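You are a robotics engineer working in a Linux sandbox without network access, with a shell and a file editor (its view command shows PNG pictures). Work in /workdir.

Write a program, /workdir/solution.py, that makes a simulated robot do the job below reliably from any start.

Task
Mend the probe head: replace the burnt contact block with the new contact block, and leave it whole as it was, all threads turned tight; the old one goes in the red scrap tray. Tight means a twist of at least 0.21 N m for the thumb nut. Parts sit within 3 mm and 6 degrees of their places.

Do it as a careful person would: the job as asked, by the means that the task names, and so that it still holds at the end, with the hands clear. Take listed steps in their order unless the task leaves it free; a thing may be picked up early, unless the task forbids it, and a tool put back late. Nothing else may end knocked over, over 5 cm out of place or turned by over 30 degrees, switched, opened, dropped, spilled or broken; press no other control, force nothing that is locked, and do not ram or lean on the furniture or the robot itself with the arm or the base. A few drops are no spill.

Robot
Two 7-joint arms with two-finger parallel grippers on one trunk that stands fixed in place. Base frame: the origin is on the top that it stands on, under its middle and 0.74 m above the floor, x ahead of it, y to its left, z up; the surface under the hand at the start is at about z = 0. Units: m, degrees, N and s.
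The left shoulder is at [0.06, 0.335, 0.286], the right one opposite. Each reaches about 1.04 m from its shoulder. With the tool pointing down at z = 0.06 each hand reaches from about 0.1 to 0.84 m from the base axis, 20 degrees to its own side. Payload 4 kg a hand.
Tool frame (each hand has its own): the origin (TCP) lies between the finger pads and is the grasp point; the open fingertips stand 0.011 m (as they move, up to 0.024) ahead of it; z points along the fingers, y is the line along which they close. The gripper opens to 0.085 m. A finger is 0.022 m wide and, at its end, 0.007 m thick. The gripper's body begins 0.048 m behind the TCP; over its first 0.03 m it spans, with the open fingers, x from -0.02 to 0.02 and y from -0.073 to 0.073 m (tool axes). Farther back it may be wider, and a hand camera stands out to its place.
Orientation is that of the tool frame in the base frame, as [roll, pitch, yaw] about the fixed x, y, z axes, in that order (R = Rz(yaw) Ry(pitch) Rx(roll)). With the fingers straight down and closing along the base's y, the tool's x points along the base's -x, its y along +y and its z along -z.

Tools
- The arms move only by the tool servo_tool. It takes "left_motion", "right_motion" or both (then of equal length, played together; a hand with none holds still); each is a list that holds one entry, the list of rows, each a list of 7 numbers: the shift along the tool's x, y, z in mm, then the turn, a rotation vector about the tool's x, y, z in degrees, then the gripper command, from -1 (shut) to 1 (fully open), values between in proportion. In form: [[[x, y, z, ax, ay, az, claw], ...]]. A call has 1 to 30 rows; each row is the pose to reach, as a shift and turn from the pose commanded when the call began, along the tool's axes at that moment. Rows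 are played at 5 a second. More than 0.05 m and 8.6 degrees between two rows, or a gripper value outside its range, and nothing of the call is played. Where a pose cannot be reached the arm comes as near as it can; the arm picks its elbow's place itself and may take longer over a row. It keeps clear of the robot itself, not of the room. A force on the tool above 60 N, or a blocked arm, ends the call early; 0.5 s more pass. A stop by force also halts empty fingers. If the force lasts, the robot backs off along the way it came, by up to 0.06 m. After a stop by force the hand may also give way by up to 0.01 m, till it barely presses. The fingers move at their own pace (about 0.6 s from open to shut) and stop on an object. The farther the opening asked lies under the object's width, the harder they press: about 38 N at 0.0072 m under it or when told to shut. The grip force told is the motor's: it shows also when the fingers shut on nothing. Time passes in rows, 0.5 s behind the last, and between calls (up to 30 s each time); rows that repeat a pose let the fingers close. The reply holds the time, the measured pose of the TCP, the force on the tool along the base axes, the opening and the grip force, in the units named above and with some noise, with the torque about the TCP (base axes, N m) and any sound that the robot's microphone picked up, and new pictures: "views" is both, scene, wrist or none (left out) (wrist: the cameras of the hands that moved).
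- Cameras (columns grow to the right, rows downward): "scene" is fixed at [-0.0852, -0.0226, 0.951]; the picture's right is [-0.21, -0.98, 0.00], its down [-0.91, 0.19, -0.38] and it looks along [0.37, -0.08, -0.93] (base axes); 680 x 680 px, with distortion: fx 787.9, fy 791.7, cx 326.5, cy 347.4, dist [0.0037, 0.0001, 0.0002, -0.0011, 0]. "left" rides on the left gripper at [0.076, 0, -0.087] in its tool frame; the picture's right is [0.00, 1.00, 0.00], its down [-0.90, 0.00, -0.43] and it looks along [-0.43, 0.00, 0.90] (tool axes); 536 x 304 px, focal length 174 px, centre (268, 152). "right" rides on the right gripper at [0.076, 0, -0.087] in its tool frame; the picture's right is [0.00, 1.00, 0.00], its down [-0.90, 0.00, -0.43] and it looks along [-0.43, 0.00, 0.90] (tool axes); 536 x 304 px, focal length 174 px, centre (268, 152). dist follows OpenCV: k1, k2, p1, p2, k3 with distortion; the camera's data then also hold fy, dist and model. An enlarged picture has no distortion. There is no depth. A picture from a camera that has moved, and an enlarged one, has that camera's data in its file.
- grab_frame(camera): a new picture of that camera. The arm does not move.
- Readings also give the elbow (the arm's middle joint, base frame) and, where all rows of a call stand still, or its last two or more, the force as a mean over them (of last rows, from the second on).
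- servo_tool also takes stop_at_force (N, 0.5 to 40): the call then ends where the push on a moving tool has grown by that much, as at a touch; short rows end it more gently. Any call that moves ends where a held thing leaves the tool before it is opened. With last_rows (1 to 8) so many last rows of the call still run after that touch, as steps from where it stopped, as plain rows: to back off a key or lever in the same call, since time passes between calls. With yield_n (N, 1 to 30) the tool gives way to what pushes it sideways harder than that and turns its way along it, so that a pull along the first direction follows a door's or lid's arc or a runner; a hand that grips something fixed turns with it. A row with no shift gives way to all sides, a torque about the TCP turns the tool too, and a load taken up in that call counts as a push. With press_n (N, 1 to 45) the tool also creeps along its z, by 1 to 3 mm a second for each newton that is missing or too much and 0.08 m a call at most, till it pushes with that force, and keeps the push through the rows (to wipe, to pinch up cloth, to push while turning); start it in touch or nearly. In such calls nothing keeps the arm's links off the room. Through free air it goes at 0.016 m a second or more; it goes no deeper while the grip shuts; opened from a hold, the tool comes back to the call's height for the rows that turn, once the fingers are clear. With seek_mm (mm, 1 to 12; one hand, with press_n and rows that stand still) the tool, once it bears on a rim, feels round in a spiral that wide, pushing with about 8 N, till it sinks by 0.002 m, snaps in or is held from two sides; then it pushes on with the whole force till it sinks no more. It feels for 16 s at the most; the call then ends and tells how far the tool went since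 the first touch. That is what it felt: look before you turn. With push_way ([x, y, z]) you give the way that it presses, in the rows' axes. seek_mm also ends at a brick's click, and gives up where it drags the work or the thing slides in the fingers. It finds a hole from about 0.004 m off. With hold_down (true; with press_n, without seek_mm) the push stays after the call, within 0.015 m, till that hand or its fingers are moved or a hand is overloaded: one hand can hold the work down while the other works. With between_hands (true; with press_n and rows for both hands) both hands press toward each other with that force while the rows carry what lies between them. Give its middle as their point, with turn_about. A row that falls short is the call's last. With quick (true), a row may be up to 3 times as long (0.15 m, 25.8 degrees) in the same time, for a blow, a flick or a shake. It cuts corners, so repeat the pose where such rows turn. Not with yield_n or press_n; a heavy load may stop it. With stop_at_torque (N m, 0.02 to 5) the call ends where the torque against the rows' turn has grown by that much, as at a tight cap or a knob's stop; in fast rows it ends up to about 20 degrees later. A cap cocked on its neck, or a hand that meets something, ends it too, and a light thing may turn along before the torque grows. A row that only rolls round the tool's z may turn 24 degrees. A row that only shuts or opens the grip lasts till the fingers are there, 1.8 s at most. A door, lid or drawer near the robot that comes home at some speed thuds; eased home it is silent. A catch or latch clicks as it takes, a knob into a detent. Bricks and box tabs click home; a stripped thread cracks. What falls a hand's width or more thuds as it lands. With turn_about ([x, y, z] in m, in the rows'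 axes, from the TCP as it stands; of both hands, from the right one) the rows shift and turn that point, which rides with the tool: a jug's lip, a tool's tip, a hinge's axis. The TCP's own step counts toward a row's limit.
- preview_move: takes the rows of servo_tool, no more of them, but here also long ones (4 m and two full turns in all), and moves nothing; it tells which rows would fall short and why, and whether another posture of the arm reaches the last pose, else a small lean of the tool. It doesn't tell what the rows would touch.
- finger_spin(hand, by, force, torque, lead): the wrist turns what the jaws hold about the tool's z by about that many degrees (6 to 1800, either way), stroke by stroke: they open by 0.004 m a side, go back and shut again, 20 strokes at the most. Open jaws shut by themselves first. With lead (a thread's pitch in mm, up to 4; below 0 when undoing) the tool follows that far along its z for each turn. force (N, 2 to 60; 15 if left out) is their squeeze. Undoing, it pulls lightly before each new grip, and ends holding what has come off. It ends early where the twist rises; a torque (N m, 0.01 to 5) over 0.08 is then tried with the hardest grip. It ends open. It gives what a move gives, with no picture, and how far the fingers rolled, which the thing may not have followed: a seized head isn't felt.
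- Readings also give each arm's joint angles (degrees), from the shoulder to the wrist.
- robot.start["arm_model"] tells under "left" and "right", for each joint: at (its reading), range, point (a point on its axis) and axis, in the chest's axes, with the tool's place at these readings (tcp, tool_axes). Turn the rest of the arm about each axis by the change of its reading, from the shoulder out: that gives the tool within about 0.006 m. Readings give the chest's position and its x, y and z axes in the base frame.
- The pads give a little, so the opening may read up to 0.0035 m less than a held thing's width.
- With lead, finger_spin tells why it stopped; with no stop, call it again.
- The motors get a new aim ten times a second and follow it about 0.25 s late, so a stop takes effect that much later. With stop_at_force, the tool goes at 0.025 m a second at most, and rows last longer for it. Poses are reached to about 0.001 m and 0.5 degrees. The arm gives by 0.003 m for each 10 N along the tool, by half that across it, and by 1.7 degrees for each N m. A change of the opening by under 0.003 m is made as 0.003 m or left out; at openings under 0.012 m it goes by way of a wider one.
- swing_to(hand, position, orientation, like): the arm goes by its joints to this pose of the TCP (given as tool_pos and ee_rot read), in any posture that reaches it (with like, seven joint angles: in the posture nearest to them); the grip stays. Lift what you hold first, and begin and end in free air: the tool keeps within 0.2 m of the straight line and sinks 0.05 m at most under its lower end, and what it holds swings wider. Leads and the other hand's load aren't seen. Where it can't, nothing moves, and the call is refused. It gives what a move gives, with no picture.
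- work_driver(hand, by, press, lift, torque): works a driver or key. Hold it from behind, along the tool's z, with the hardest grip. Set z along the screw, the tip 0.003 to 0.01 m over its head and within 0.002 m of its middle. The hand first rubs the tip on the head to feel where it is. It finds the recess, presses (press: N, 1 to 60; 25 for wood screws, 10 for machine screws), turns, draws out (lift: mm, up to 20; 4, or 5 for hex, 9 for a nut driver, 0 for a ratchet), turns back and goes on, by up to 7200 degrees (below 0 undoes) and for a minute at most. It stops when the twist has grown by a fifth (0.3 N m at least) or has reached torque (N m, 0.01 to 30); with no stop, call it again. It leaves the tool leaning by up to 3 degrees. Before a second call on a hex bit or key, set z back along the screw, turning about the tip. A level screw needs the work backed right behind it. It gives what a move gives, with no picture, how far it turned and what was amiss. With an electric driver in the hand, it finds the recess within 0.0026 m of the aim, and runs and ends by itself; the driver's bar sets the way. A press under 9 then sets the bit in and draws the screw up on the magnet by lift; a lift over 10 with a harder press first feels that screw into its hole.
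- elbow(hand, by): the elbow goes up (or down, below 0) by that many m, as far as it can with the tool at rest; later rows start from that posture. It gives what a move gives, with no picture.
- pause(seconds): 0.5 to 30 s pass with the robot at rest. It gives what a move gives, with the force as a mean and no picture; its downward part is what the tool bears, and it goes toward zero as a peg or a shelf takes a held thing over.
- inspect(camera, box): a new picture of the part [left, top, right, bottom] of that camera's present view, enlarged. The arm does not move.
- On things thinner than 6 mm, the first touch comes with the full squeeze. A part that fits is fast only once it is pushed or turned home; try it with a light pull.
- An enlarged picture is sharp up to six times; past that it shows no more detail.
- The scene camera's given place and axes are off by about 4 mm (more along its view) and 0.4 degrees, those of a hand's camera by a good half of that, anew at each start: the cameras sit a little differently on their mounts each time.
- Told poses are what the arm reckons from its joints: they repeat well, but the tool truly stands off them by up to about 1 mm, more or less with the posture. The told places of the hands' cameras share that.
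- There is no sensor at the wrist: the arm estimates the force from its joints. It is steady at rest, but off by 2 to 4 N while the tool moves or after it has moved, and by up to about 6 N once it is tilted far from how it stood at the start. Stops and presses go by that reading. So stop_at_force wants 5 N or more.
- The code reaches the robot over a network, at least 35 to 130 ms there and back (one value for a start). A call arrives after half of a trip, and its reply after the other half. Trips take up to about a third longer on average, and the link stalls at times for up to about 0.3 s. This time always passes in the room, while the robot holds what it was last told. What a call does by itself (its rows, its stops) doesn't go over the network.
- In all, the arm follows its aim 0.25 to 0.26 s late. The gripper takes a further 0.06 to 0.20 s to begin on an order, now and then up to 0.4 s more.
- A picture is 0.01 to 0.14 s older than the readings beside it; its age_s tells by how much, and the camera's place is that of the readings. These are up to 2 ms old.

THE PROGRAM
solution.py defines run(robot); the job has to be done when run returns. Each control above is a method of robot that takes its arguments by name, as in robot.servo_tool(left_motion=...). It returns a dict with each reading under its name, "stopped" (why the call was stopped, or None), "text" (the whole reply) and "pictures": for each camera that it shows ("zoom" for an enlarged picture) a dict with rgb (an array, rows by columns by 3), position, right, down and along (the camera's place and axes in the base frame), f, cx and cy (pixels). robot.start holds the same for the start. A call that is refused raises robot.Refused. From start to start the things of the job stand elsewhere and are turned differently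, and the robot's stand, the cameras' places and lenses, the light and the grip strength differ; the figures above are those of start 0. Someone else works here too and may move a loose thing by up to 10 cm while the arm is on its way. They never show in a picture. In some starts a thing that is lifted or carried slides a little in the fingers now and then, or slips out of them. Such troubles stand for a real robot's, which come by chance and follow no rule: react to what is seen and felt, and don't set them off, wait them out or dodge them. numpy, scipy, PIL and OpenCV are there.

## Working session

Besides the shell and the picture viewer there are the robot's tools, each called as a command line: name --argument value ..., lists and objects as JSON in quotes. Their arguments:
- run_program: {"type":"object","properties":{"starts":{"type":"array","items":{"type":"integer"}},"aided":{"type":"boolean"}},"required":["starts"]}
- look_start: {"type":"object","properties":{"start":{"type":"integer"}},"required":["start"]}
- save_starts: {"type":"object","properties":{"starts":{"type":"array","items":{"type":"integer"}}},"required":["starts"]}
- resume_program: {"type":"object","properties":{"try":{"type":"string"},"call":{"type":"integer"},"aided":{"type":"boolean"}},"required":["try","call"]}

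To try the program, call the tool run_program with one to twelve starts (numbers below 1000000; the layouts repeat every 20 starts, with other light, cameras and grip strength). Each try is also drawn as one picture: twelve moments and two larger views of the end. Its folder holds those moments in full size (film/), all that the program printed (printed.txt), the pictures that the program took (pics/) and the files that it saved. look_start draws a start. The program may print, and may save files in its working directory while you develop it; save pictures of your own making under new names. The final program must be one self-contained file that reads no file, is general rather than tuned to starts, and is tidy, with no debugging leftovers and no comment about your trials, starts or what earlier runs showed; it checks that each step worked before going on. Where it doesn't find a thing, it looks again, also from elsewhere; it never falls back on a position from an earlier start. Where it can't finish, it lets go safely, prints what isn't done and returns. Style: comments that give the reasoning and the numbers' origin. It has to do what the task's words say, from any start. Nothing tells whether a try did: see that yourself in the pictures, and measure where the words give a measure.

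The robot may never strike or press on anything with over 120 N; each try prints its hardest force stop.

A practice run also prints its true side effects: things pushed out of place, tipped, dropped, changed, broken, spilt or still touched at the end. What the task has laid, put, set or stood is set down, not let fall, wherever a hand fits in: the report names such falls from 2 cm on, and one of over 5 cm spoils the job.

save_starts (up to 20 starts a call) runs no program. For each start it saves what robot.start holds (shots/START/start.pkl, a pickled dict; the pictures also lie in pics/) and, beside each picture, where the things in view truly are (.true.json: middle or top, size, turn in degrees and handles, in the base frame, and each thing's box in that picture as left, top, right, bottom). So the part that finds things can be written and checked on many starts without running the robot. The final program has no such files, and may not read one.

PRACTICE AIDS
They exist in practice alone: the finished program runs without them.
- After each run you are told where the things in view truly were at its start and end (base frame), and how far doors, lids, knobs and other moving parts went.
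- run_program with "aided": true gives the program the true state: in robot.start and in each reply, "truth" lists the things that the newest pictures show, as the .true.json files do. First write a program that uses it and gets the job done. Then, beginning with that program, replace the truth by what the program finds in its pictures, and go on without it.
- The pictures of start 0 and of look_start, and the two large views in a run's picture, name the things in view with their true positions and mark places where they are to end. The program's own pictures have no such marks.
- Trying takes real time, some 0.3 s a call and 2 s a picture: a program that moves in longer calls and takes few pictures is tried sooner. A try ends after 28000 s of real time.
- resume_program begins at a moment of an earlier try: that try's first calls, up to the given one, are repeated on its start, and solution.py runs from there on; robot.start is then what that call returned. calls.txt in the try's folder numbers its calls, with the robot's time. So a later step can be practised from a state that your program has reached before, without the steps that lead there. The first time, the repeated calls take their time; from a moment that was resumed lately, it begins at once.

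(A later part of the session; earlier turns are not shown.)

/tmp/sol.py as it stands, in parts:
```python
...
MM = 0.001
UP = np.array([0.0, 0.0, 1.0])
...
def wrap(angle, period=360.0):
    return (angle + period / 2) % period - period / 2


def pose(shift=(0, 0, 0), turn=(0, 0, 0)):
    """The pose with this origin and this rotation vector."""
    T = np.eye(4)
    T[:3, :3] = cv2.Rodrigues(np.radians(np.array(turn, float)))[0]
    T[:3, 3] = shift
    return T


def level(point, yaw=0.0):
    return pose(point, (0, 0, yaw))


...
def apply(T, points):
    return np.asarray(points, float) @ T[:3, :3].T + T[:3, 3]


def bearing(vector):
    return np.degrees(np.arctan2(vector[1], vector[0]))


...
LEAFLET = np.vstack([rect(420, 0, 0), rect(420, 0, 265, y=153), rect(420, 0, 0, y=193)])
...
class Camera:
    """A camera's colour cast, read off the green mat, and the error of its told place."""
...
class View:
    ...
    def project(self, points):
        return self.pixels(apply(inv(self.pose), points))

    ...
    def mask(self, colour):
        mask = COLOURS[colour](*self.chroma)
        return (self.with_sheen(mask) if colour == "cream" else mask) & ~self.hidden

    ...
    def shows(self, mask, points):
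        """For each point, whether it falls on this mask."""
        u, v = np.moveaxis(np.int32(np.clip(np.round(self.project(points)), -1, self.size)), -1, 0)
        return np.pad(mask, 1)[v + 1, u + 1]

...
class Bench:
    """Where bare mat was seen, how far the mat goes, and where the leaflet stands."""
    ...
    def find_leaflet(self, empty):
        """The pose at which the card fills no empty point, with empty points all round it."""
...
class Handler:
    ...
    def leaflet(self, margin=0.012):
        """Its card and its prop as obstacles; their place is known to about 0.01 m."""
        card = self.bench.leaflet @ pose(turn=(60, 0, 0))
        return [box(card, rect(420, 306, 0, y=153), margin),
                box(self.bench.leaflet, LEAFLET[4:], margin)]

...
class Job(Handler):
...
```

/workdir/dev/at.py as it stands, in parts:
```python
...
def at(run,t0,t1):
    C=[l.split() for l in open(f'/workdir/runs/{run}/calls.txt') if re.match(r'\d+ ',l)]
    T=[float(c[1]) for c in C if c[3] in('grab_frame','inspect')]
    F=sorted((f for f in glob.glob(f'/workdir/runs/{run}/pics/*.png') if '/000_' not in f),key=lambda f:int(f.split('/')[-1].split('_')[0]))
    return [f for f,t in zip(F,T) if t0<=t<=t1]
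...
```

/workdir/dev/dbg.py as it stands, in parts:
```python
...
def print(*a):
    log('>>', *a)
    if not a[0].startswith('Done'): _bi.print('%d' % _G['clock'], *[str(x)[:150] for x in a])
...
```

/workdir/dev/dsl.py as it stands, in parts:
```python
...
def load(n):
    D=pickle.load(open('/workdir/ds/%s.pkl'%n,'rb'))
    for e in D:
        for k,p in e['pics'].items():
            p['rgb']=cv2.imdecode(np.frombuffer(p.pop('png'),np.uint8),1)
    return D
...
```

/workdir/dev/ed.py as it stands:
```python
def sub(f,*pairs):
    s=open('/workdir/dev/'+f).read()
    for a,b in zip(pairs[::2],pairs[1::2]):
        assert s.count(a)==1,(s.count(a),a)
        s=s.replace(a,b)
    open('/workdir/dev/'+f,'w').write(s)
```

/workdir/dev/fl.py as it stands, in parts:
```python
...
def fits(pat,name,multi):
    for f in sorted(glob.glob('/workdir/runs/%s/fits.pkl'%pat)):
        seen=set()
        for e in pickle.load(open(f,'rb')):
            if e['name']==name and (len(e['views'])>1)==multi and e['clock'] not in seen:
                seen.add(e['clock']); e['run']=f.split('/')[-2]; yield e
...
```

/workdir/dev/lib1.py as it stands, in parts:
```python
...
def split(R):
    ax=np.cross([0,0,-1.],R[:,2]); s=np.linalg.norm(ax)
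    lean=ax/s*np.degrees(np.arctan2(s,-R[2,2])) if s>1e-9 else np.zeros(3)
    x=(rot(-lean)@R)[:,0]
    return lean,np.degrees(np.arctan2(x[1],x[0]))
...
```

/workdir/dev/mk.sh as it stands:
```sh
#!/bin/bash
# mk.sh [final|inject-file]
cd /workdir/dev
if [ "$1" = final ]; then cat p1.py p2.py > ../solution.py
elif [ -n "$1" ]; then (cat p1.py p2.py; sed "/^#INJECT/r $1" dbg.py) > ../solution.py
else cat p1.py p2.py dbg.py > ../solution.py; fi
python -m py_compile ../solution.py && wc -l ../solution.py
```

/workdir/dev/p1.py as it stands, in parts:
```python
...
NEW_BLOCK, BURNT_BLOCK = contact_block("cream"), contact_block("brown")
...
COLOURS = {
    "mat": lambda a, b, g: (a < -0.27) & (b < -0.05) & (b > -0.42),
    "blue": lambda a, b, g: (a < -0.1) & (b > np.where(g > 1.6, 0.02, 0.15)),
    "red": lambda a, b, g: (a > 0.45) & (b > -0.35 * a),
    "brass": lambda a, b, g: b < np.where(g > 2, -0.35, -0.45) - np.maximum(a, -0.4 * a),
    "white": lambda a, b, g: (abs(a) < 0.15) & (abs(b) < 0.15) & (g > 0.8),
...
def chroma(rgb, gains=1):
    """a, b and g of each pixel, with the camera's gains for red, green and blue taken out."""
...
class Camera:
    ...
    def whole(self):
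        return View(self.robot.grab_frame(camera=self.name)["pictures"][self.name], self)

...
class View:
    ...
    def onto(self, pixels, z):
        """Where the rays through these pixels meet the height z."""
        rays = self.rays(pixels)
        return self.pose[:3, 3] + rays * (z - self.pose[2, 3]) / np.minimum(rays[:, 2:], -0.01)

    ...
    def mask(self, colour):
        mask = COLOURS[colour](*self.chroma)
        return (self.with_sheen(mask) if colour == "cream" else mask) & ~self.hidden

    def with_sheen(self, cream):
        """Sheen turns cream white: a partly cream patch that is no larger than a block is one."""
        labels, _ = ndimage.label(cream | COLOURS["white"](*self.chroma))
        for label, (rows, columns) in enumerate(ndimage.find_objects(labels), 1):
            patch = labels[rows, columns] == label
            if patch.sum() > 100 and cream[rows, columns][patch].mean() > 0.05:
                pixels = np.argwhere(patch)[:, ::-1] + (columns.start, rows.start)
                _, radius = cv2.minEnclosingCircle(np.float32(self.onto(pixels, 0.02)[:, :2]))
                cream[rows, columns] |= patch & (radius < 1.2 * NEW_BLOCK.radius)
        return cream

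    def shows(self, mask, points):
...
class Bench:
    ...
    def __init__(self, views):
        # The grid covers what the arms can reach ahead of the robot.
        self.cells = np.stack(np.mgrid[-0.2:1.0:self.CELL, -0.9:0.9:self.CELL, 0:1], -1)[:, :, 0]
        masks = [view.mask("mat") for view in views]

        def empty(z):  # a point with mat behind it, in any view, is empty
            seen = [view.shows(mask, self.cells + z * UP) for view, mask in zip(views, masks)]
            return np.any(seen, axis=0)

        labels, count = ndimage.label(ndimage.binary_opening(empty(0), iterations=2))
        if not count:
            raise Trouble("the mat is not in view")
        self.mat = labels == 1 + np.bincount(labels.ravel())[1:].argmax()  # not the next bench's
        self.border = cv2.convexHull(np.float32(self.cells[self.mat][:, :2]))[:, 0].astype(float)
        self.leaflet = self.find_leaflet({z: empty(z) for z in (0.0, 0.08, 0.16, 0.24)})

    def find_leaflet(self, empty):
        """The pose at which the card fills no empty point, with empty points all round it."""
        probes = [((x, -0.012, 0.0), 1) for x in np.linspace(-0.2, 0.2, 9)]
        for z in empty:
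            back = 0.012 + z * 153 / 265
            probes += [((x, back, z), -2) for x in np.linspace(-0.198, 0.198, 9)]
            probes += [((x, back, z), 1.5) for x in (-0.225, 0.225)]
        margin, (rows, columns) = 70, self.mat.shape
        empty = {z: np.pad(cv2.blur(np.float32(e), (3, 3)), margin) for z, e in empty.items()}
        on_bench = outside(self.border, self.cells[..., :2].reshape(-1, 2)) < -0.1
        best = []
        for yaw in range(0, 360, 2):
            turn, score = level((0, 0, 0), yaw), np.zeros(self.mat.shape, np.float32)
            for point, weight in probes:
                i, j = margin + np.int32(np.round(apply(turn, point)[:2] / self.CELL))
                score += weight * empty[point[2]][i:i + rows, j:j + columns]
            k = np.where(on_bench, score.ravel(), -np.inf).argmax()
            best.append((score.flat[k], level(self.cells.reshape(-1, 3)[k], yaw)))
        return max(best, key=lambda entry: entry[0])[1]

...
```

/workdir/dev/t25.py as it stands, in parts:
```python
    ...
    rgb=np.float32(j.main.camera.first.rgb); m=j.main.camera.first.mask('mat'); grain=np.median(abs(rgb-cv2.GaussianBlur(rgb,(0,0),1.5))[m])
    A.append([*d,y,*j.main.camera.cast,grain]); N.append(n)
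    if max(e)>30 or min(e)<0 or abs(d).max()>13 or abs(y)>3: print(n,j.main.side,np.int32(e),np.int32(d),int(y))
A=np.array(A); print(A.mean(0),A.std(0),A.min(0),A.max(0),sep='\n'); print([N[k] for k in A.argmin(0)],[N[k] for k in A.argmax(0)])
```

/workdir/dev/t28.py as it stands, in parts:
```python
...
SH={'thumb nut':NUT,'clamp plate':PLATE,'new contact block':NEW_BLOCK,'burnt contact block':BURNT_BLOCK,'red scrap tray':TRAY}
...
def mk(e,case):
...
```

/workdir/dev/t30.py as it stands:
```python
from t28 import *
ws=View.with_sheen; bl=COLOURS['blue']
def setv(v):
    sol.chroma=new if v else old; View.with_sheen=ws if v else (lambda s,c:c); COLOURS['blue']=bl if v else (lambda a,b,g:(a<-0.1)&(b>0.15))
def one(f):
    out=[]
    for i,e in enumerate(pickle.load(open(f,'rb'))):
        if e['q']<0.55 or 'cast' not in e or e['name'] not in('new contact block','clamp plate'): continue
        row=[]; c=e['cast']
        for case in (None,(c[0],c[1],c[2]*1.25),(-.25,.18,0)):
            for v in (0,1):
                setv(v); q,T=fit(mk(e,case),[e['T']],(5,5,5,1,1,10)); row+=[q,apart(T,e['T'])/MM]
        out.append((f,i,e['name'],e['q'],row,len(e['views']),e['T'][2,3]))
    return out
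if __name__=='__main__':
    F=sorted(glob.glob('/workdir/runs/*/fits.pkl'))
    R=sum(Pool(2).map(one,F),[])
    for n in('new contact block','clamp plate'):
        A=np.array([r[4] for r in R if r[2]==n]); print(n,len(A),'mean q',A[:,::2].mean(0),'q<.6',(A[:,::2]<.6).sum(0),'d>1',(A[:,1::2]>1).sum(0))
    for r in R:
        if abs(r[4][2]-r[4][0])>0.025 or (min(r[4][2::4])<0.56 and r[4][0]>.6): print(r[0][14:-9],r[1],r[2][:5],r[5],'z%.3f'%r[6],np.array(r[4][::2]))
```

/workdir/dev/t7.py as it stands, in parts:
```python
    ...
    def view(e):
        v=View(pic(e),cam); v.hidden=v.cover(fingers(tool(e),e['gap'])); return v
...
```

View /tmp/a.png

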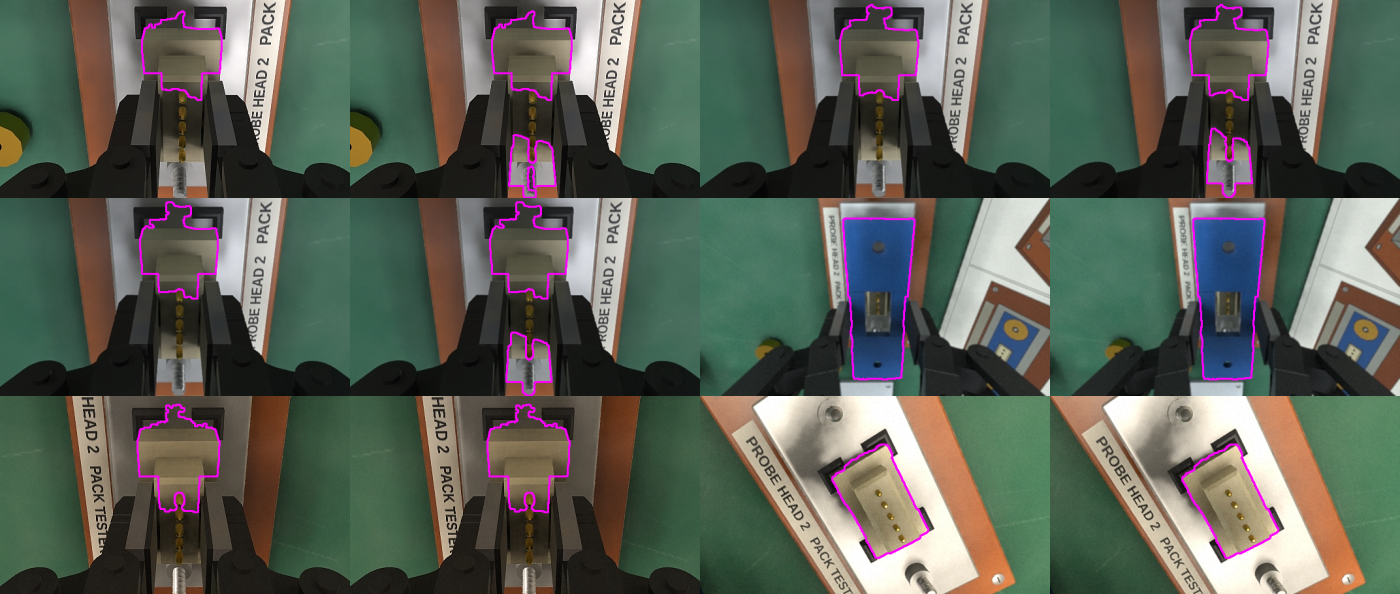

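```bash
cd /workdir/dev && cat > e3.py <<'E'
from ed import sub
sub('p1.py','''        """Sheen turns cream white: a partly cream patch that is no larger than a block is one."""
        labels, _ = ndimage.label(cream | COLOURS["white"](*self.chroma))
        for label, (rows, columns) in enumerate(ndimage.find_objects(labels), 1):
            patch = labels[rows, columns] == label
            if patch.sum() > 100 and cream[rows, columns][patch].mean() > 0.05:
                pixels = np.argwhere(patch)[:, ::-1] + (columns.start, rows.start)
                _, radius = cv2.minEnclosingCircle(np.float32(self.onto(pixels, 0.02)[:, :2]))
                cream[rows, columns] |= patch & (radius < 1.2 * NEW_BLOCK.radius)
        return cream
''','''        """Glare turns cream white: it counts where the whole pale patch is of the block's size."""
        labels, _ = ndimage.label(cream | COLOURS["white"](*self.chroma))
        for label, window in enumerate(ndimage.find_objects(labels), 1):
            patch = labels[window] == label
            if patch.sum() > 100 and cream[window][patch].mean() > 0.05:
                pixels = (np.argwhere(patch) + [span.start for span in window])[:, ::-1]
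                _, radius = cv2.minEnclosingCircle(np.float32(self.onto(pixels, 0.02)[:, :2]))
                if 0.8 < radius / NEW_BLOCK.radius < 1.25:
                    cream[window] |= patch & (self.chroma[2][window] > 1.6)
        return cream
''','with_sheen(mask)','with_glare(mask)','def with_sheen','def with_glare')
E
python e3.py && cat p1.py p2.py > /tmp/sol.py && sed -i 's/with_sheen/with_glare/g' t30.py && cat > t32.py <<'E'
from t30 import *
print(NEW_BLOCK.radius)
Q={}; RR=[]
mec=cv2.minEnclosingCircle
for f in sorted(glob.glob('/workdir/runs/*/fits.pkl')):
    for i,e in enumerate(pickle.load(open(f,'rb'))):
        if len(e['views'])==1: 
            k=(e['name'],f[14:-9],round(e['clock'])); Q[k]=max(Q.get(k,0),e['q'])
        elif e['name'].startswith('new') and e['q']>0.75 and abs(e['T'][2,3]-.0175)<.0025 and 'cast' in e:
            L=[]; cv2.minEnclosingCircle=lambda p:(L.append(mec(p)[1]),mec(p))[1]; mk(e,None); RR+=[r for r in L if .02<r<.045]
print(np.percentile(RR,[0,2,10,50,90,98,100])*1000)
for n in SH: print(n,[(k[1],k[2],round(float(q),2)) for k,q in sorted(Q.items(),key=lambda x:x[1]) if k[0]==n][:8])
E
python t32.py
```

```text
0.03231485726411305
[20.08 22.92 26.8  27.21 27.54 29.62 44.97]
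thumb nut [('020_start14', 662, 0.0), ('032_start84', 298, 0.64), ('020_start14', 635, 0.71), ('021_start53', 1059, 0.73), ('022_start77', 1074, 0.75), ('020_start14', 636, 0.77), ('022_start77', 1072, 0.79), ('021_start53', 1057, 0.79)]
clamp plate [('023_start72', 974, 0.72), ('020_start29', 592, 0.73), ('019_start4', 598, 0.73), ('022_start65', 676, 0.73), ('022_start63', 784, 0.73), ('032_start90', 789, 0.75), ('018_start3', 654, 0.75), ('020_start14', 578, 0.75)]
new contact block [('023_start79', 1024, 0.58), ('023_start79', 866, 0.6), ('032_start79', 873, 0.6), ('032_start79', 876, 0.6), ('021_start40', 699, 0.61), ('022_start40', 941, 0.61), ('022_start65', 639, 0.61), ('022_start63', 747, 0.62)]
burnt contact block []
red scrap tray []
```

```bash
cd /workdir/dev && python - <<'E'
from ed import sub
sub('p1.py','''if 0.8 < radius / NEW_BLOCK.radius < 1.25:''','''if abs(radius - norm(NEW_BLOCK.half[:2])) < 0.005:''')
E
cat p1.py p2.py > /tmp/sol.py; timeout 570 python t30.py | grep -v start8\ 
```

```text
new contact block 619 mean q [0.73 0.73 0.69 0.71 0.71 0.71] q<.6 [151 152 180 158 169 167] d>1 [ 91  92 122 117 101 105]
clamp plate 646 mean q [0.77 0.77 0.76 0.76 0.76 0.76] q<.6 [75 75 83 78 81 79] d>1 [119 120 116 118 171 169]
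019_start15 58 clamp 2 z0.039 [0.72 0.76 0.74 0.75 0.78 0.77]
019_start17 61 new c 2 z-0.002 [0.61 0.59 0.51 0.59 0.57 0.58]
019_start2 69 clamp 2 z0.040 [0.69 0.75 0.75 0.72 0.71 0.7 ]
019_start4 58 clamp 2 z0.039 [0.76 0.72 0.72 0.74 0.73 0.71]
019_start7 55 new c 2 z0.021 [0.68 0.68 0.55 0.55 0.6  0.6 ]
020_start18 14 new c 1 z0.055 [0.63 0.63 0.63 0.63 0.51 0.51]
020_start19 14 new c 1 z0.055 [0.64 0.64 0.64 0.64 0.51 0.51]
021_start43 13 new c 2 z0.024 [0.85 0.88 0.7  0.88 0.74 0.77]
022_start40 22 new c 1 z0.054 [0.61 0.61 0.58 0.58 0.48 0.48]
032_start46 45 clamp 1 z0.073 [0.59 0.53 0.58 0.58 0.55 0.55]
032_start81 24 new c 2 z0.018 [0.73 0.88 0.32 0.81 0.85 0.87]
032_start84 17 new c 2 z0.029 [0.57 0.59 0.31 0.58 0.61 0.57]
```

```bash
cd /workdir/dev && sed -i 's/^for n in .*:/for n in [211,*range(600,719)]:/; s/\*j.main.camera.cast/*j.main.camera.gains/; s/max(e)>30 or min(e)<0 or abs(d).max()>13 or abs(y)>3/max(e)>42 or abs(d).max()>17 or abs(y)>3/' t25.py && timeout 570 python t25.py
```

```text
211 right [12  6 54] [5 2] 2
601 right [24  3 44] [ 1 -4] 0
604 right [8 2 3] [-3  5] 4
619 right [ 24 117   2] [ -9 -20] -4
621 right [37 19 46] [ -1 -12] 1
634 right [ 19 999   4] [ 4 -1] -2
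641 right [ 8 17 49] [-2 -1] 0
667 right [ 3 11  2] [-2  2] 179
671 left [  5 866  49] [-3  0] 0
675 right [26 -1  3] [-17  -3] -1
691 right [10 13 21] [ -4 -21] 0
701 right [ 6  7 47] [  2 -11] 0
707 right [14  3  1] [-8  5] 179
711 right [ 7 12 45] [ 11 -20] 0
[ 0.48 -2.72  3.21 94.   92.99 93.5   0.92]
[ 5.13  5.53 22.91 13.39 12.11 13.6   0.32]
[-17.78 -21.36  -4.    63.83  66.57  63.97   0.45]
[ 12.58   5.67 179.   127.09 128.14 135.46   1.64]
[675, 691, 619, 702, 702, 642, 652] [616, 615, 667, 613, 600, 688, 211]
```

```bash
cd /workdir/dev && cat > t33.py <<'E'
import sys; sys.path.insert(0,'/tmp')
from sol import *; import pickle,types,json,glob
np.set_printoptions(precision=2,suppress=True,linewidth=200)
rows=[]
for n in map(int,sys.argv[1:]):
    rb=types.SimpleNamespace(start=pickle.load(open('../shots/%d/start.pkl'%n,'rb')),Refused=KeyError); j=Job(rb)
    L=[t for f in glob.glob(f'/workdir/shots/{n}/pics/*.true.json') for t in json.load(open(f))['things'] if t['name']=='leaflet'][0]
    true=level((*L['centre'][:2],0),L['yaw'])@pose((0,-.0965,0)); row=[]
    for v in(j.scene.first,j.hand.camera.first,j.other.camera.first):
        im=v.rgb.copy()
        for T,c in((true,(0,255,255)),(j.bench.leaflet,(255,0,255))):
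            p=np.int32(v.project(apply(T,LEAFLET)))
            cv2.polylines(im,[p[[0,1,5,4]],p[[4,5,9,8]]],True,c,2)
        row.append(cv2.resize(im,(int(im.shape[1]*304/im.shape[0]),304),interpolation=cv2.INTER_AREA))
    rows.append(np.hstack(row))
cv2.imwrite('/tmp/a.png',np.vstack(rows)[...,::-1])
E
python t33.py 667 707 549 619
```

```text
(no output)
```

View /tmp/a.png

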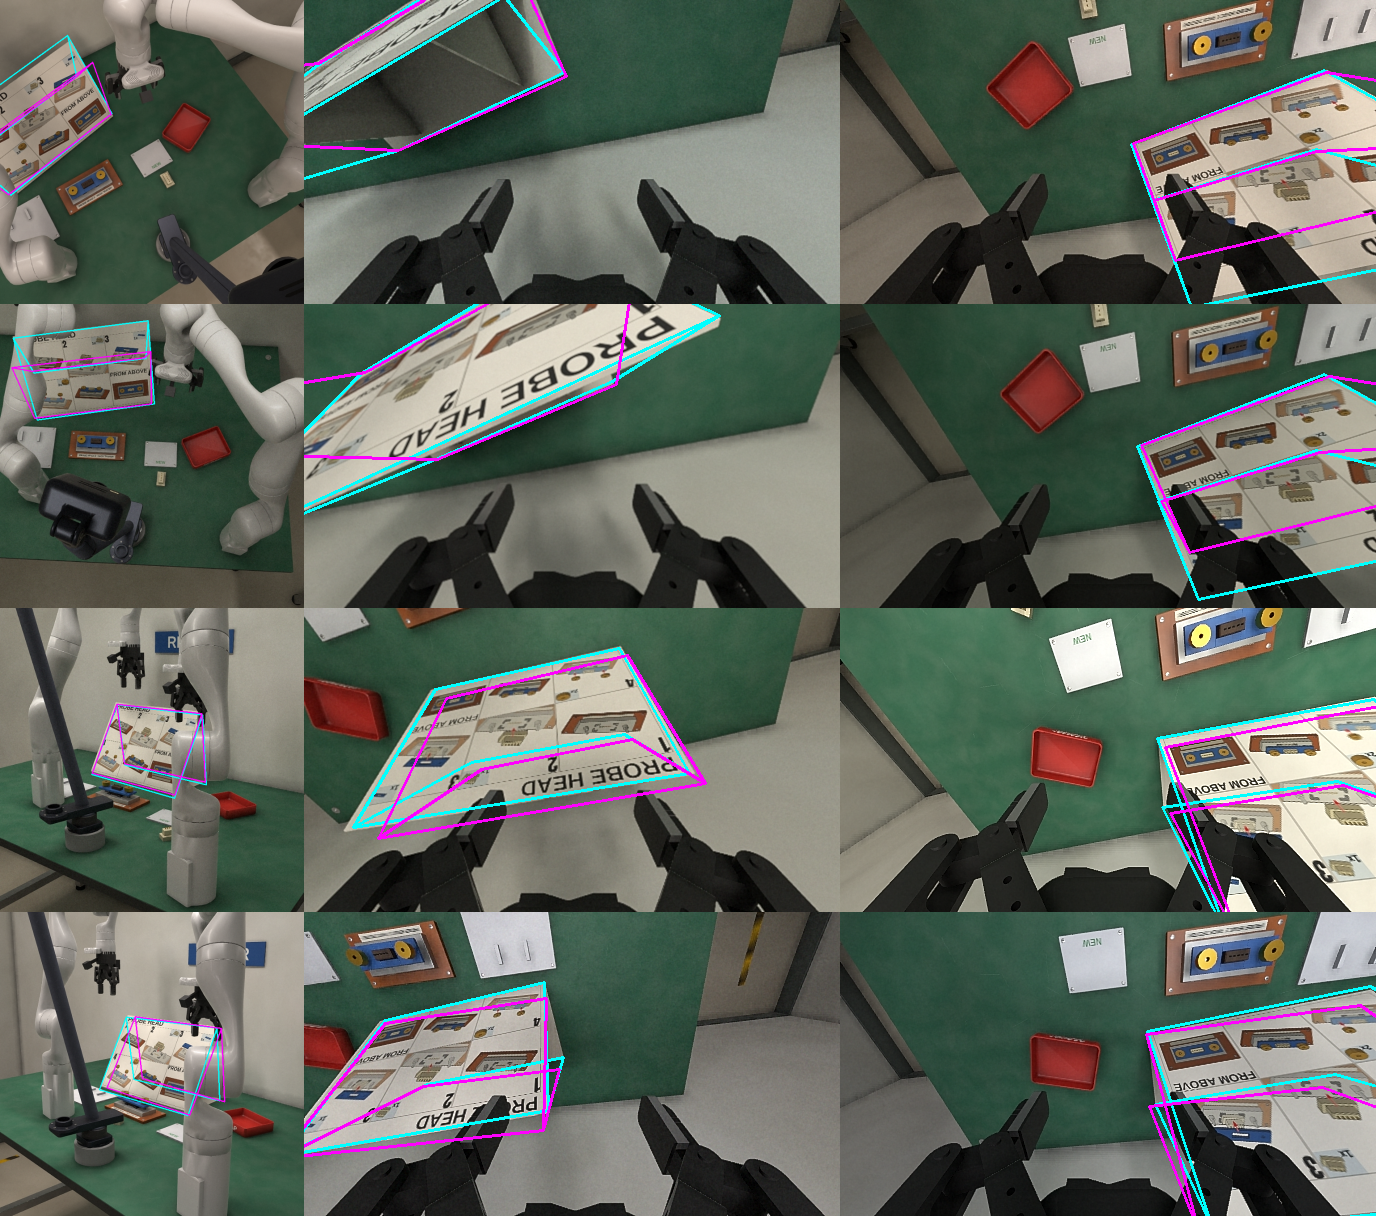

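```bash
cd /workdir/dev && cat > t34.py <<'E'
import sys,os; sys.path.insert(0,'/tmp'); os.environ['OMP_NUM_THREADS']='1'; os.environ['OPENBLAS_NUM_THREADS']='1'
from sol import *; import pickle,types,json,glob
from multiprocessing import Pool
cv2.setNumThreads(1)
np.set_printoptions(precision=2,suppress=True,linewidth=200)
def one(n):
    rb=types.SimpleNamespace(start=pickle.load(open('../shots/%d/start.pkl'%n,'rb')),Refused=KeyError)
    V=[Camera(rb,c).first for c in('scene','left','right')]
    L=[t for f in glob.glob(f'/workdir/shots/{n}/pics/*.true.json') for t in json.load(open(f))['things'] if t['name']=='leaflet'][0]
    true=level((*L['centre'][:2],0),L['yaw'])@pose((0,-.0965,0)); B=Bench(V); out=[]
    for deg in(0,0.3,0.6):
        M=[cv2.erode(np.uint8(v.mask('mat')),None,iterations=int(v.focal[0]*np.radians(deg)))>0 for v in V]
        T=B.leaflet if deg==0 else B.find_leaflet({z:np.any([v.shows(m,B.cells+z*UP) for v,m in zip(V,M)],axis=0) for z in(0.0,.08,.16,.24)})
        out+=[*(apply(inv(T),L['centre'])[:2]-(0,.0965))/MM,wrap(bearing(T[:,0])-L['yaw'])]
    return [n,apply(inv(true),(0,0,0))[1],apply(inv(true),B.cells[B.mat].mean(0))[1],*out]
if __name__=='__main__':
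    N=sorted(int(f.split('/')[-2]) for f in glob.glob('../shots/*/start.pkl'))
    A=np.array(Pool(2).map(one,N)); print(len(A),'origin/mat middle ahead of foot',A[:,1:3].max(0))
    for k in(3,6,9):
        fl=abs(A[:,k+2])>90; E=A[~fl,k:k+3]; print('flips',A[fl,0],E.mean(0),E.std(0),E.min(0),E.max(0))
E
timeout 570 python t34.py
```

```text
203 origin/mat middle ahead of foot [-0.1   0.09]
flips [667. 707.] [ 1.25 -2.6   0.2 ] [5.13 5.35 1.09] [-17.78 -21.36  -4.  ] [17.2  10.26  4.  ]
flips [541. 667. 707.] [0.81 0.11 0.23] [4.38 3.39 1.11] [-12.61 -13.07  -2.  ] [19.27 12.52  5.  ]
flips [607. 667. 707.] [1.07 3.43 0.23] [4.18 3.01 1.13] [-12.11  -8.22  -2.  ] [15.24 10.66  4.  ]
```

```bash
cd /workdir/dev && python - <<'E'
from ed import sub
sub('p1.py','''        masks = [view.mask("mat") for view in views]

''','''        # Each camera may look off by 0.5 degrees, so that much of the mat's outline is unsure.
        masks = [ndimage.binary_erosion(view.mask("mat"), np.ones((3, 3)),
                                        int(view.focal[0] * np.radians(0.5))) for view in views]

''','''        probes = [((x, -0.012, 0.0), 1) for x in np.linspace(-0.2, 0.2, 9)]
''','''        probes = [((x, y, z), 1) for x in np.linspace(-0.2, 0.2, 9)
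                  for y, z in ((-0.012, 0.0), (0.185, 0.24))]
''')
E
cat p1.py p2.py > /tmp/sol.py; sed -i 's/for deg in(0,0.3,0.6)/for deg in(0,)/; s/for k in(3,6,9)/for k in(3,)/' t34.py; timeout 570 python t34.py
```

```text
203 origin/mat middle ahead of foot [-0.1  0.1]
flips [  6.  16. 606. 666. 667.] [0.62 3.32 0.35] [7.29 3.   1.09] [-56.93  -8.94  -2.  ] [21.64 10.31  4.  ]
```

```bash
cd /workdir/dev && python - <<'E'
from ed import sub
sub('p1.py','''        # Each camera may look off by 0.5 degrees, so that much of the mat's outline is unsure.
        masks = [ndimage.binary_erosion(view.mask("mat"), np.ones((3, 3)),
                                        int(view.focal[0] * np.radians(0.5))) for view in views]

        def empty(z):  # a point with mat behind it, in any view, is empty
            seen = [view.shows(mask, self.cells + z * UP) for view, mask in zip(views, masks)]
            return np.any(seen, axis=0)
''','''        within = [np.degrees(ndimage.distance_transform_edt(view.mask("mat")) / view.focal[0])
                  for view in views]

        def empty(z, margin=0.0):  # a point with mat behind it, in any view, is empty
            return np.any([view.shows(degrees > margin, self.cells + z * UP)
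                           for view, degrees in zip(views, within)], axis=0)
''','''        self.leaflet = self.find_leaflet({z: empty(z) for z in (0.0, 0.08, 0.16, 0.24)})
''','''        # A camera may look off by half a degree; without that margin it eats into the leaflet.
        self.leaflet = self.find_leaflet({z: empty(z, 0.5) for z in (0.0, 0.08, 0.16, 0.24)})
''','''        probes = [((x, y, z), 1) for x in np.linspace(-0.2, 0.2, 9)
                  for y, z in ((-0.012, 0.0), (0.185, 0.24))]
''','''        probes = [((x, -0.012, 0.0), 1) for x in np.linspace(-0.2, 0.2, 9)]
''','''            turn, score = level((0, 0, 0), yaw), np.zeros(self.mat.shape, np.float32)
''','''            turn = level((0, 0, 0), yaw)
            score = 8 * np.float32(self.cells @ turn[:3, 1] > 0)  # in doubt, it faces the robot
''')
E
cat p1.py p2.py > /tmp/sol.py; timeout 570 python t34.py
```

```text
203 origin/mat middle ahead of foot [-0.1   0.09]
flips [] [0.84 3.1  0.29] [4.27 3.15 1.13] [-12.43 -11.75  -2.  ] [15.26 10.66  4.  ]
```

```bash
cd /workdir/dev && awk 'length>100' p1.py p2.py; ./mk.sh final
```

```text
1482 ../solution.py
```

run_program --starts '[211,625,709,653,616,688,697,667,707,619,671,601]'

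```text
start 211: the program ran to its end; ended at 1337 s after 900 calls; force stops 0; side effects: none; picture: runs/046_start211/film.png
truly, at the start (base frame, m): new contact block middle [0.107, 0.159, 0.017], turned 172.0 degrees; clamp plate middle [0.362, 0.124, 0.039], turned -150.0 degrees; thumb nut middle [0.404, 0.148, 0.05], turned -150.0 degrees; thumb nut middle [0.321, 0.1, 0.05], turned -150.0 degrees; burnt contact block middle [0.362, 0.124, 0.04], turned -150.0 degrees; leaflet middle [0.545, -0.056, 0.133], turned -165.0 degrees; red scrap tray middle [0.172, -0.13, 0.015], turned 171.0 degrees
truly, at the end (base frame, m): clamp plate middle [0.362, 0.125, 0.039], turned -150.0 degrees; thumb nut middle [0.404, 0.148, 0.05], turned -58.0 degrees; thumb nut middle [0.321, 0.1, 0.05], turned 173.0 degrees; burnt contact block middle [0.172, -0.131, 0.021], turned -118.0 degrees; red scrap tray top [0.172, -0.13, 0.004], turned 171.0 degrees; red scrap tray middle [0.172, -0.13, 0.015], turned 171.0 degrees; leaflet middle [0.545, -0.056, 0.133], turned -165.0 degrees
Done: find the probe head
Done: find the new block
Done: take off the first thumb nut
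Done: take off the second thumb nut
  the jaws missed the clamp plate
Done: take off the clamp plate
Done: put the burnt block in the tray
  stopped in row 5 (right hand): the held thing left the tool; the commanded pose is now the measured one
Done: fit the new block
  the jaws missed the clamp plate
  there is no room to lay the clamp plate down
Done: fit the clamp plate
Done: screw on the first thumb nut
Done: screw on the second thumb nut
Done: turn both nuts tight
Done: check the result

start 625: the program ran to its end; ended at 1216 s after 700 calls; force stops 0; side effects: none; picture: runs/046_start625/film.png
truly, at the start (base frame, m): new contact block middle [0.219, -0.007, 0.017], turned 112.0 degrees; clamp plate middle [0.349, 0.056, 0.039], turned -100.0 degrees; thumb nut middle [0.357, 0.104, 0.05], turned -100.0 degrees; thumb nut middle [0.341, 0.009, 0.05], turned -100.0 degrees; burnt contact block middle [0.349, 0.056, 0.04], turned -100.0 degrees; red scrap tray top [0.44, -0.291, 0.004], turned -69.0 degrees; leaflet middle [0.591, 0.127, 0.133], turned -83.0 degrees; red scrap tray middle [0.44, -0.291, 0.015], turned -69.0 degrees
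truly, at the end (base frame, m): new contact block middle [0.349, 0.056, 0.04], turned 80.0 degrees; clamp plate middle [0.348, 0.057, 0.039], turned -100.0 degrees; thumb nut middle [0.357, 0.104, 0.05], turned 107.0 degrees; thumb nut middle [0.341, 0.009, 0.05], turned -21.0 degrees; burnt contact block middle [0.44, -0.29, 0.021], turned -173.0 degrees; red scrap tray top [0.44, -0.291, 0.004], turned -69.0 degrees; red scrap tray middle [0.44, -0.291, 0.015], turned -69.0 degrees
Done: find the probe head
Done: find the new block
Done: take off the first thumb nut
Done: take off the second thumb nut
Done: take off the clamp plate
Done: put the burnt block in the tray
Done: fit the new block
Done: fit the clamp plate
Done: screw on the first thumb nut
Done: screw on the second thumb nut
Done: turn both nuts tight
Done: check the result

start 709: the program ran to its end; ended at 1200 s after 669 calls; force stops 0; side effects: none; picture: runs/046_start709/film.png
truly, at the start (base frame, m): new contact block middle [0.188, -0.11, 0.017], turned -19.0 degrees; clamp plate middle [0.237, 0.203, 0.039], turned -75.0 degrees; thumb nut middle [0.224, 0.249, 0.05], turned -75.0 degrees; thumb nut middle [0.249, 0.156, 0.05], turned -75.0 degrees; burnt contact block middle [0.237, 0.203, 0.04], turned -75.0 degrees; red scrap tray top [0.462, -0.069, 0.004], turned -103.0 degrees; red scrap tray middle [0.462, -0.069, 0.015], turned -103.0 degrees; leaflet middle [0.473, 0.354, 0.133], turned -79.0 degrees
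truly, at the end (base frame, m): new contact block middle [0.236, 0.202, 0.04], turned 105.0 degrees; clamp plate middle [0.236, 0.202, 0.039], turned -75.0 degrees; thumb nut middle [0.224, 0.249, 0.05], turned -157.0 degrees; thumb nut middle [0.249, 0.156, 0.05], turned -116.0 degrees; burnt contact block middle [0.461, -0.069, 0.021], turned -146.0 degrees; red scrap tray top [0.462, -0.069, 0.004], turned -103.0 degrees; red scrap tray middle [0.462, -0.069, 0.015], turned -103.0 degrees
Done: find the probe head
Done: find the new block
Done: take off the first thumb nut
Done: take off the second thumb nut
Done: take off the clamp plate
Done: put the burnt block in the tray
Done: fit the new block
Done: fit the clamp plate
Done: screw on the first thumb nut
Done: screw on the second thumb nut
Done: turn both nuts tight
Done: check the result

start 653: the program ran to its end; ended at 1403 s after 806 calls; force stops 0; side effects: none; picture: runs/046_start653/film.png
truly, at the start (base frame, m): new contact block middle [0.151, -0.218, 0.017], turned 91.0 degrees; clamp plate middle [0.311, 0.024, 0.039], turned -103.0 degrees; thumb nut middle [0.322, 0.071, 0.05], turned -103.0 degrees; thumb nut middle [0.3, -0.023, 0.05], turned -103.0 degrees; burnt contact block middle [0.311, 0.024, 0.04], turned -103.0 degrees; red scrap tray top [0.358, -0.305, 0.004], turned -103.0 degrees; leaflet middle [0.601, -0.106, 0.133], turned -107.0 degrees; red scrap tray middle [0.358, -0.305, 0.015], turned -103.0 degrees
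truly, at the end (base frame, m): new contact block middle [0.311, 0.024, 0.04], turned 77.0 degrees; clamp plate middle [0.31, 0.024, 0.039], turned -103.0 degrees; thumb nut middle [0.322, 0.071, 0.05], turned -93.0 degrees; thumb nut middle [0.3, -0.023, 0.05], turned 59.0 degrees; burnt contact block middle [0.364, -0.281, 0.021], turned -64.0 degrees; red scrap tray top [0.358, -0.305, 0.004], turned -103.0 degrees; red scrap tray middle [0.358, -0.305, 0.015], turned -103.0 degrees; leaflet middle [0.601, -0.106, 0.133], turned -107.0 degrees
Done: find the probe head
Done: find the new block
  the first thumb nut has slipped
Done: take off the first thumb nut
  stopped in row 7 (left hand): the held thing left the tool; the commanded pose is now the measured one
Done: take off the second thumb nut
Done: take off the clamp plate
Done: put the burnt block in the tray
Done: fit the new block
  stopped in row 5 (left hand): the held thing left the tool; the commanded pose is now the measured one
Done: fit the clamp plate
Done: screw on the first thumb nut
Done: screw on the second thumb nut
Done: turn both nuts tight
Done: check the result

start 616: the program ran to its end; ended at 1160 s after 674 calls; force stops 0; side effects: none; picture: runs/046_start616/film.png
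truly, at the start (base frame, m): new contact block middle [0.307, 0.078, 0.023], turned -166.0 degrees; clamp plate middle [0.437, 0.182, 0.039], turned -146.0 degrees; thumb nut middle [0.477, 0.209, 0.05], turned -146.0 degrees; thumb nut middle [0.397, 0.155, 0.05], turned -146.0 degrees; burnt contact block middle [0.437, 0.182, 0.04], turned -146.0 degrees; red scrap tray top [0.255, -0.117, 0.004], turned -158.0 degrees; leaflet middle [0.597, 0.044, 0.133], turned -139.0 degrees; red scrap tray middle [0.255, -0.117, 0.015], turned -158.0 degrees
truly, at the end (base frame, m): new contact block middle [0.437, 0.182, 0.04], turned -146.0 degrees; clamp plate middle [0.438, 0.182, 0.039], turned -146.0 degrees; thumb nut middle [0.477, 0.209, 0.05], turned 154.0 degrees; thumb nut middle [0.397, 0.155, 0.05], turned 100.0 degrees; burnt contact block middle [0.255, -0.115, 0.021], turned 113.0 degrees; red scrap tray top [0.255, -0.117, 0.004], turned -158.0 degrees; red scrap tray middle [0.255, -0.117, 0.015], turned -158.0 degrees; leaflet middle [0.597, 0.044, 0.133], turned -139.0 degrees
Done: find the probe head
Done: find the new block
Done: take off the first thumb nut
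Done: take off the second thumb nut
Done: take off the clamp plate
Done: put the burnt block in the tray
Done: fit the new block
Done: fit the clamp plate
Done: screw on the first thumb nut
Done: screw on the second thumb nut
Done: turn both nuts tight
Done: check the result

start 688: the program ran to its end; ended at 1208 s after 703 calls; force stops 0; side effects: none; picture: runs/046_start688/film.png
truly, at the start (base frame, m): new contact block middle [0.354, 0.203, 0.017], turned 43.0 degrees; clamp plate middle [0.447, 0.076, 0.039], turned -167.0 degrees; thumb nut middle [0.494, 0.087, 0.05], turned -167.0 degrees; thumb nut middle [0.4, 0.065, 0.05], turned -167.0 degrees; burnt contact block middle [0.447, 0.076, 0.04], turned -167.0 degrees; red scrap tray top [0.237, -0.184, 0.004], turned 160.0 degrees; leaflet middle [0.6, -0.189, 0.133], turned -170.0 degrees; red scrap tray middle [0.237, -0.184, 0.015], turned 160.0 degrees
truly, at the end (base frame, m): new contact block middle [0.447, 0.076, 0.04], turned 13.0 degrees; clamp plate middle [0.447, 0.077, 0.039], turned -167.0 degrees; thumb nut middle [0.494, 0.087, 0.05], turned 56.0 degrees; thumb nut middle [0.4, 0.065, 0.05], turned 132.0 degrees; burnt contact block middle [0.237, -0.185, 0.021], turned 109.0 degrees; red scrap tray top [0.237, -0.184, 0.004], turned 160.0 degrees; red scrap tray middle [0.237, -0.184, 0.015], turned 160.0 degrees; leaflet middle [0.6, -0.189, 0.133], turned -170.0 degrees
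Done: find the probe head
Done: find the new block
Done: take off the first thumb nut
Done: take off the second thumb nut
Done: take off the clamp plate
Done: put the burnt block in the tray
Done: fit the new block
Done: fit the clamp plate
Done: screw on the first thumb nut
Done: screw on the second thumb nut
Done: turn both nuts tight
Done: check the result

start 697: the program ran to its end; ended at 1148 s after 625 calls; force stops 0; side effects: none; picture: runs/046_start697/film.png
truly, at the start (base frame, m): new contact block middle [0.57, -0.108, 0.023], turned 28.0 degrees; clamp plate middle [0.365, -0.051, 0.039], turned -11.0 degrees; thumb nut middle [0.318, -0.042, 0.05], turned -11.0 degrees; thumb nut middle [0.412, -0.06, 0.05], turned -11.0 degrees; burnt contact block middle [0.365, -0.051, 0.04], turned -11.0 degrees; red scrap tray top [0.705, 0.064, 0.004], turned -40.0 degrees; leaflet middle [0.371, 0.169, 0.133], turned -27.0 degrees; red scrap tray middle [0.705, 0.064, 0.015], turned -40.0 degrees
truly, at the end (base frame, m): new contact block middle [0.365, -0.051, 0.04], turned -11.0 degrees; clamp plate middle [0.365, -0.052, 0.039], turned -11.0 degrees; thumb nut middle [0.318, -0.042, 0.05], turned -131.0 degrees; thumb nut middle [0.412, -0.06, 0.05], turned -57.0 degrees; burnt contact block middle [0.696, 0.054, 0.021], turned -24.0 degrees; red scrap tray top [0.705, 0.064, 0.004], turned -40.0 degrees; red scrap tray middle [0.705, 0.064, 0.015], turned -40.0 degrees; leaflet middle [0.371, 0.169, 0.133], turned -27.0 degrees
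Done: find the probe head
Done: find the new block
Done: take off the first thumb nut
Done: take off the second thumb nut
Done: take off the clamp plate
Done: put the burnt block in the tray
Done: fit the new block
Done: fit the clamp plate
Done: screw on the first thumb nut
Done: screw on the second thumb nut
Done: turn both nuts tight
Done: check the result

start 667: the program ran to its end; ended at 1249 s after 691 calls; force stops 0; side effects: none; picture: runs/046_start667/film.png
truly, at the start (base frame, m): new contact block middle [0.194, -0.056, 0.017], turned -171.0 degrees; clamp plate middle [0.256, 0.185, 0.039], turned -78.0 degrees; thumb nut middle [0.247, 0.232, 0.05], turned -78.0 degrees; thumb nut middle [0.266, 0.138, 0.05], turned -78.0 degrees; burnt contact block middle [0.256, 0.185, 0.04], turned -78.0 degrees; red scrap tray top [0.339, -0.178, 0.004], turned -53.0 degrees; leaflet middle [0.474, 0.27, 0.133], turned -67.0 degrees; red scrap tray middle [0.339, -0.178, 0.015], turned -53.0 degrees
truly, at the end (base frame, m): new contact block middle [0.256, 0.185, 0.04], turned -78.0 degrees; clamp plate middle [0.255, 0.186, 0.039], turned -78.0 degrees; thumb nut middle [0.247, 0.232, 0.05], turned 53.0 degrees; thumb nut middle [0.266, 0.138, 0.05], turned 84.0 degrees; burnt contact block middle [0.339, -0.177, 0.021], turned -150.0 degrees; red scrap tray top [0.339, -0.178, 0.004], turned -53.0 degrees; red scrap tray middle [0.339, -0.178, 0.015], turned -53.0 degrees
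Done: find the probe head
Done: find the new block
Done: take off the first thumb nut
Done: take off the second thumb nut
Done: take off the clamp plate
Done: put the burnt block in the tray
Done: fit the new block
Done: fit the clamp plate
Done: screw on the first thumb nut
Done: screw on the second thumb nut
Done: turn both nuts tight
Done: check the result

start 707: the program ran to its end; ended at 1362 s after 755 calls; force stops 0; side effects: none; picture: runs/046_start707/film.png
truly, at the start (base frame, m): new contact block middle [0.194, -0.056, 0.017], turned -171.0 degrees; clamp plate middle [0.256, 0.185, 0.039], turned -78.0 degrees; thumb nut middle [0.247, 0.232, 0.05], turned -78.0 degrees; thumb nut middle [0.266, 0.138, 0.05], turned -78.0 degrees; burnt contact block middle [0.256, 0.185, 0.04], turned -78.0 degrees; red scrap tray top [0.339, -0.178, 0.004], turned -53.0 degrees; leaflet middle [0.474, 0.269, 0.133], turned -67.0 degrees; red scrap tray middle [0.339, -0.178, 0.015], turned -53.0 degrees
truly, at the end (base frame, m): new contact block middle [0.256, 0.185, 0.04], turned -78.0 degrees; clamp plate middle [0.256, 0.185, 0.039], turned -79.0 degrees; thumb nut middle [0.247, 0.232, 0.05], turned -115.0 degrees; thumb nut middle [0.266, 0.138, 0.05], turned -150.0 degrees; burnt contact block middle [0.338, -0.177, 0.021], turned -150.0 degrees; red scrap tray top [0.339, -0.178, 0.004], turned -53.0 degrees; red scrap tray middle [0.339, -0.178, 0.015], turned -53.0 degrees
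Done: find the probe head
Done: find the new block
Done: take off the first thumb nut
Done: take off the second thumb nut
Done: take off the clamp plate
Done: put the burnt block in the tray
Done: fit the new block
Done: fit the clamp plate
Done: screw on the first thumb nut
  stopped in row 10 (right hand): the held thing left the tool; the commanded pose is now the measured one
  the right arm keeps its posture: it found no way there; nothing moved
  there is nothing under the second thumb nut
  the right arm keeps its posture: it found no way there; nothing moved
  the right arm keeps its posture: it found no way there; nothing moved
Done: screw on the second thumb nut
Done: turn both nuts tight
Done: check the result

start 619: the program ran to its end; ended at 1209 s after 742 calls; force stops 0; side effects: none; picture: runs/046_start619/film.png
truly, at the start (base frame, m): new contact block middle [0.162, 0.163, 0.017], turned 122.0 degrees; clamp plate middle [0.263, 0.203, 0.039], turned -83.0 degrees; thumb nut middle [0.257, 0.25, 0.05], turned -83.0 degrees; thumb nut middle [0.268, 0.155, 0.05], turned -83.0 degrees; burnt contact block middle [0.263, 0.203, 0.04], turned -83.0 degrees; red scrap tray top [0.46, -0.086, 0.004], turned -99.0 degrees; red scrap tray middle [0.46, -0.086, 0.015], turned -99.0 degrees; leaflet middle [0.449, 0.315, 0.133], turned -78.0 degrees
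truly, at the end (base frame, m): new contact block middle [0.262, 0.203, 0.04], turned 97.0 degrees; clamp plate middle [0.262, 0.203, 0.039], turned -83.0 degrees; thumb nut middle [0.257, 0.25, 0.05], turned -160.0 degrees; thumb nut middle [0.268, 0.155, 0.05], turned -117.0 degrees; burnt contact block middle [0.46, -0.086, 0.021], turned -148.0 degrees; red scrap tray top [0.46, -0.086, 0.004], turned -99.0 degrees; red scrap tray middle [0.46, -0.086, 0.015], turned -99.0 degrees
Done: find the probe head
Done: find the new block
Done: take off the first thumb nut
Done: take off the second thumb nut
Done: take off the clamp plate
Done: put the burnt block in the tray
Done: fit the new block
  the jaws missed the clamp plate
Done: fit the clamp plate
Done: screw on the first thumb nut
Done: screw on the second thumb nut
Done: turn both nuts tight
Done: check the result

start 671: the program ran to its end; ended at 1274 s after 774 calls; force stops 0; side effects: none; picture: runs/046_start671/film.png
truly, at the start (base frame, m): new contact block middle [0.107, 0.159, 0.017], turned 172.0 degrees; clamp plate middle [0.362, 0.124, 0.039], turned -150.0 degrees; thumb nut middle [0.404, 0.148, 0.05], turned -150.0 degrees; thumb nut middle [0.321, 0.1, 0.05], turned -150.0 degrees; burnt contact block middle [0.362, 0.124, 0.04], turned -150.0 degrees; red scrap tray top [0.172, -0.13, 0.004], turned 171.0 degrees; leaflet middle [0.545, -0.056, 0.133], turned -165.0 degrees; red scrap tray middle [0.172, -0.13, 0.015], turned 171.0 degrees
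truly, at the end (base frame, m): new contact block middle [0.362, 0.124, 0.04], turned -150.0 degrees; clamp plate middle [0.361, 0.125, 0.039], turned -150.0 degrees; thumb nut middle [0.404, 0.148, 0.05], turned 173.0 degrees; thumb nut middle [0.321, 0.1, 0.05], turned -102.0 degrees; burnt contact block middle [0.173, -0.13, 0.021], turned 103.0 degrees; red scrap tray top [0.172, -0.13, 0.004], turned 171.0 degrees; red scrap tray middle [0.172, -0.13, 0.015], turned 171.0 degrees; leaflet middle [0.545, -0.056, 0.133], turned -165.0 degrees
Done: find the probe head
Done: find the new block
Done: take off the first thumb nut
Done: take off the second thumb nut
Done: take off the clamp plate
Done: put the burnt block in the tray
Done: fit the new block
Done: fit the clamp plate
  the jaws missed the first thumb nut
Done: screw on the first thumb nut
Done: screw on the second thumb nut
Done: turn both nuts tight
Done: check the result

start 601: the program ran to its end; ended at 1141 s after 658 calls; force stops 0; side effects: none; picture: runs/046_start601/film.png
truly, at the start (base frame, m): new contact block middle [0.147, 0.005, 0.023], turned 145.0 degrees; clamp plate middle [0.256, 0.131, 0.039], turned -133.0 degrees; thumb nut middle [0.288, 0.167, 0.05], turned -133.0 degrees; thumb nut middle [0.224, 0.096, 0.05], turned -133.0 degrees; burnt contact block middle [0.256, 0.131, 0.04], turned -133.0 degrees; red scrap tray top [0.176, -0.15, 0.004], turned -161.0 degrees; leaflet middle [0.498, 0.025, 0.133], turned -144.0 degrees; red scrap tray middle [0.176, -0.15, 0.015], turned -161.0 degrees
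truly, at the end (base frame, m): new contact block middle [0.256, 0.131, 0.04], turned 47.0 degrees; clamp plate middle [0.255, 0.132, 0.039], turned -133.0 degrees; thumb nut middle [0.288, 0.167, 0.05], turned 104.0 degrees; thumb nut middle [0.224, 0.096, 0.05], turned 143.0 degrees; burnt contact block middle [0.176, -0.151, 0.021], turned -122.0 degrees; red scrap tray top [0.176, -0.15, 0.004], turned -161.0 degrees; red scrap tray middle [0.176, -0.15, 0.015], turned -161.0 degrees; leaflet middle [0.498, 0.025, 0.133], turned -144.0 degrees
Done: find the probe head
Done: find the new block
Done: take off the first thumb nut
Done: take off the second thumb nut
Done: take off the clamp plate
Done: put the burnt block in the tray
Done: fit the new block
Done: fit the clamp plate
Done: screw on the first thumb nut
Done: screw on the second thumb nut
Done: turn both nuts tight
Done: check the result
```

```bash
cd /workdir/dev && cp p1.py p1_v5.py; cp p2.py p2_v5.py; cat > mt.py <<'E'
import sys,re,glob,cv2,numpy as np
# mt.py run cols width t0 t1 [t0 t1 ...]: hand-camera pictures with their times
run,cols,w=sys.argv[1],int(sys.argv[2]),int(sys.argv[3]); R=np.reshape(np.float64(sys.argv[4:]),(-1,2))
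C=[l.split() for l in open(f'/workdir/runs/{run}/calls.txt') if re.match(r'\d+ ',l)]
T=[(float(c[1]),c[0]) for c in C if c[3] in('grab_frame','inspect')]
F=sorted((f for f in glob.glob(f'/workdir/runs/{run}/pics/*.png') if '/000_' not in f),key=lambda f:int(f.split('/')[-1].split('_')[0]))
ims=[]
for f,(t,k) in zip(F,T):
    if 'scene' in f or not any(a<=t<=b for a,b in R): continue
    im=cv2.resize(cv2.imread(f),(w,w*304//536),interpolation=cv2.INTER_AREA); cv2.putText(im,'%d #%s'%(t,k),(2,12),0,.45,(0,255,255),1); ims.append(im)
print(len(ims)); ims=ims[:60]; ims+=[ims[0]*0]*(-len(ims)%cols)
cv2.imwrite('/tmp/a.png',np.vstack([np.hstack(ims[i:i+cols]) for i in range(0,len(ims),cols)]))
E
python mt.py 046_start211 7 230 440 520 640 790 1305 1325
```

```text
56
```

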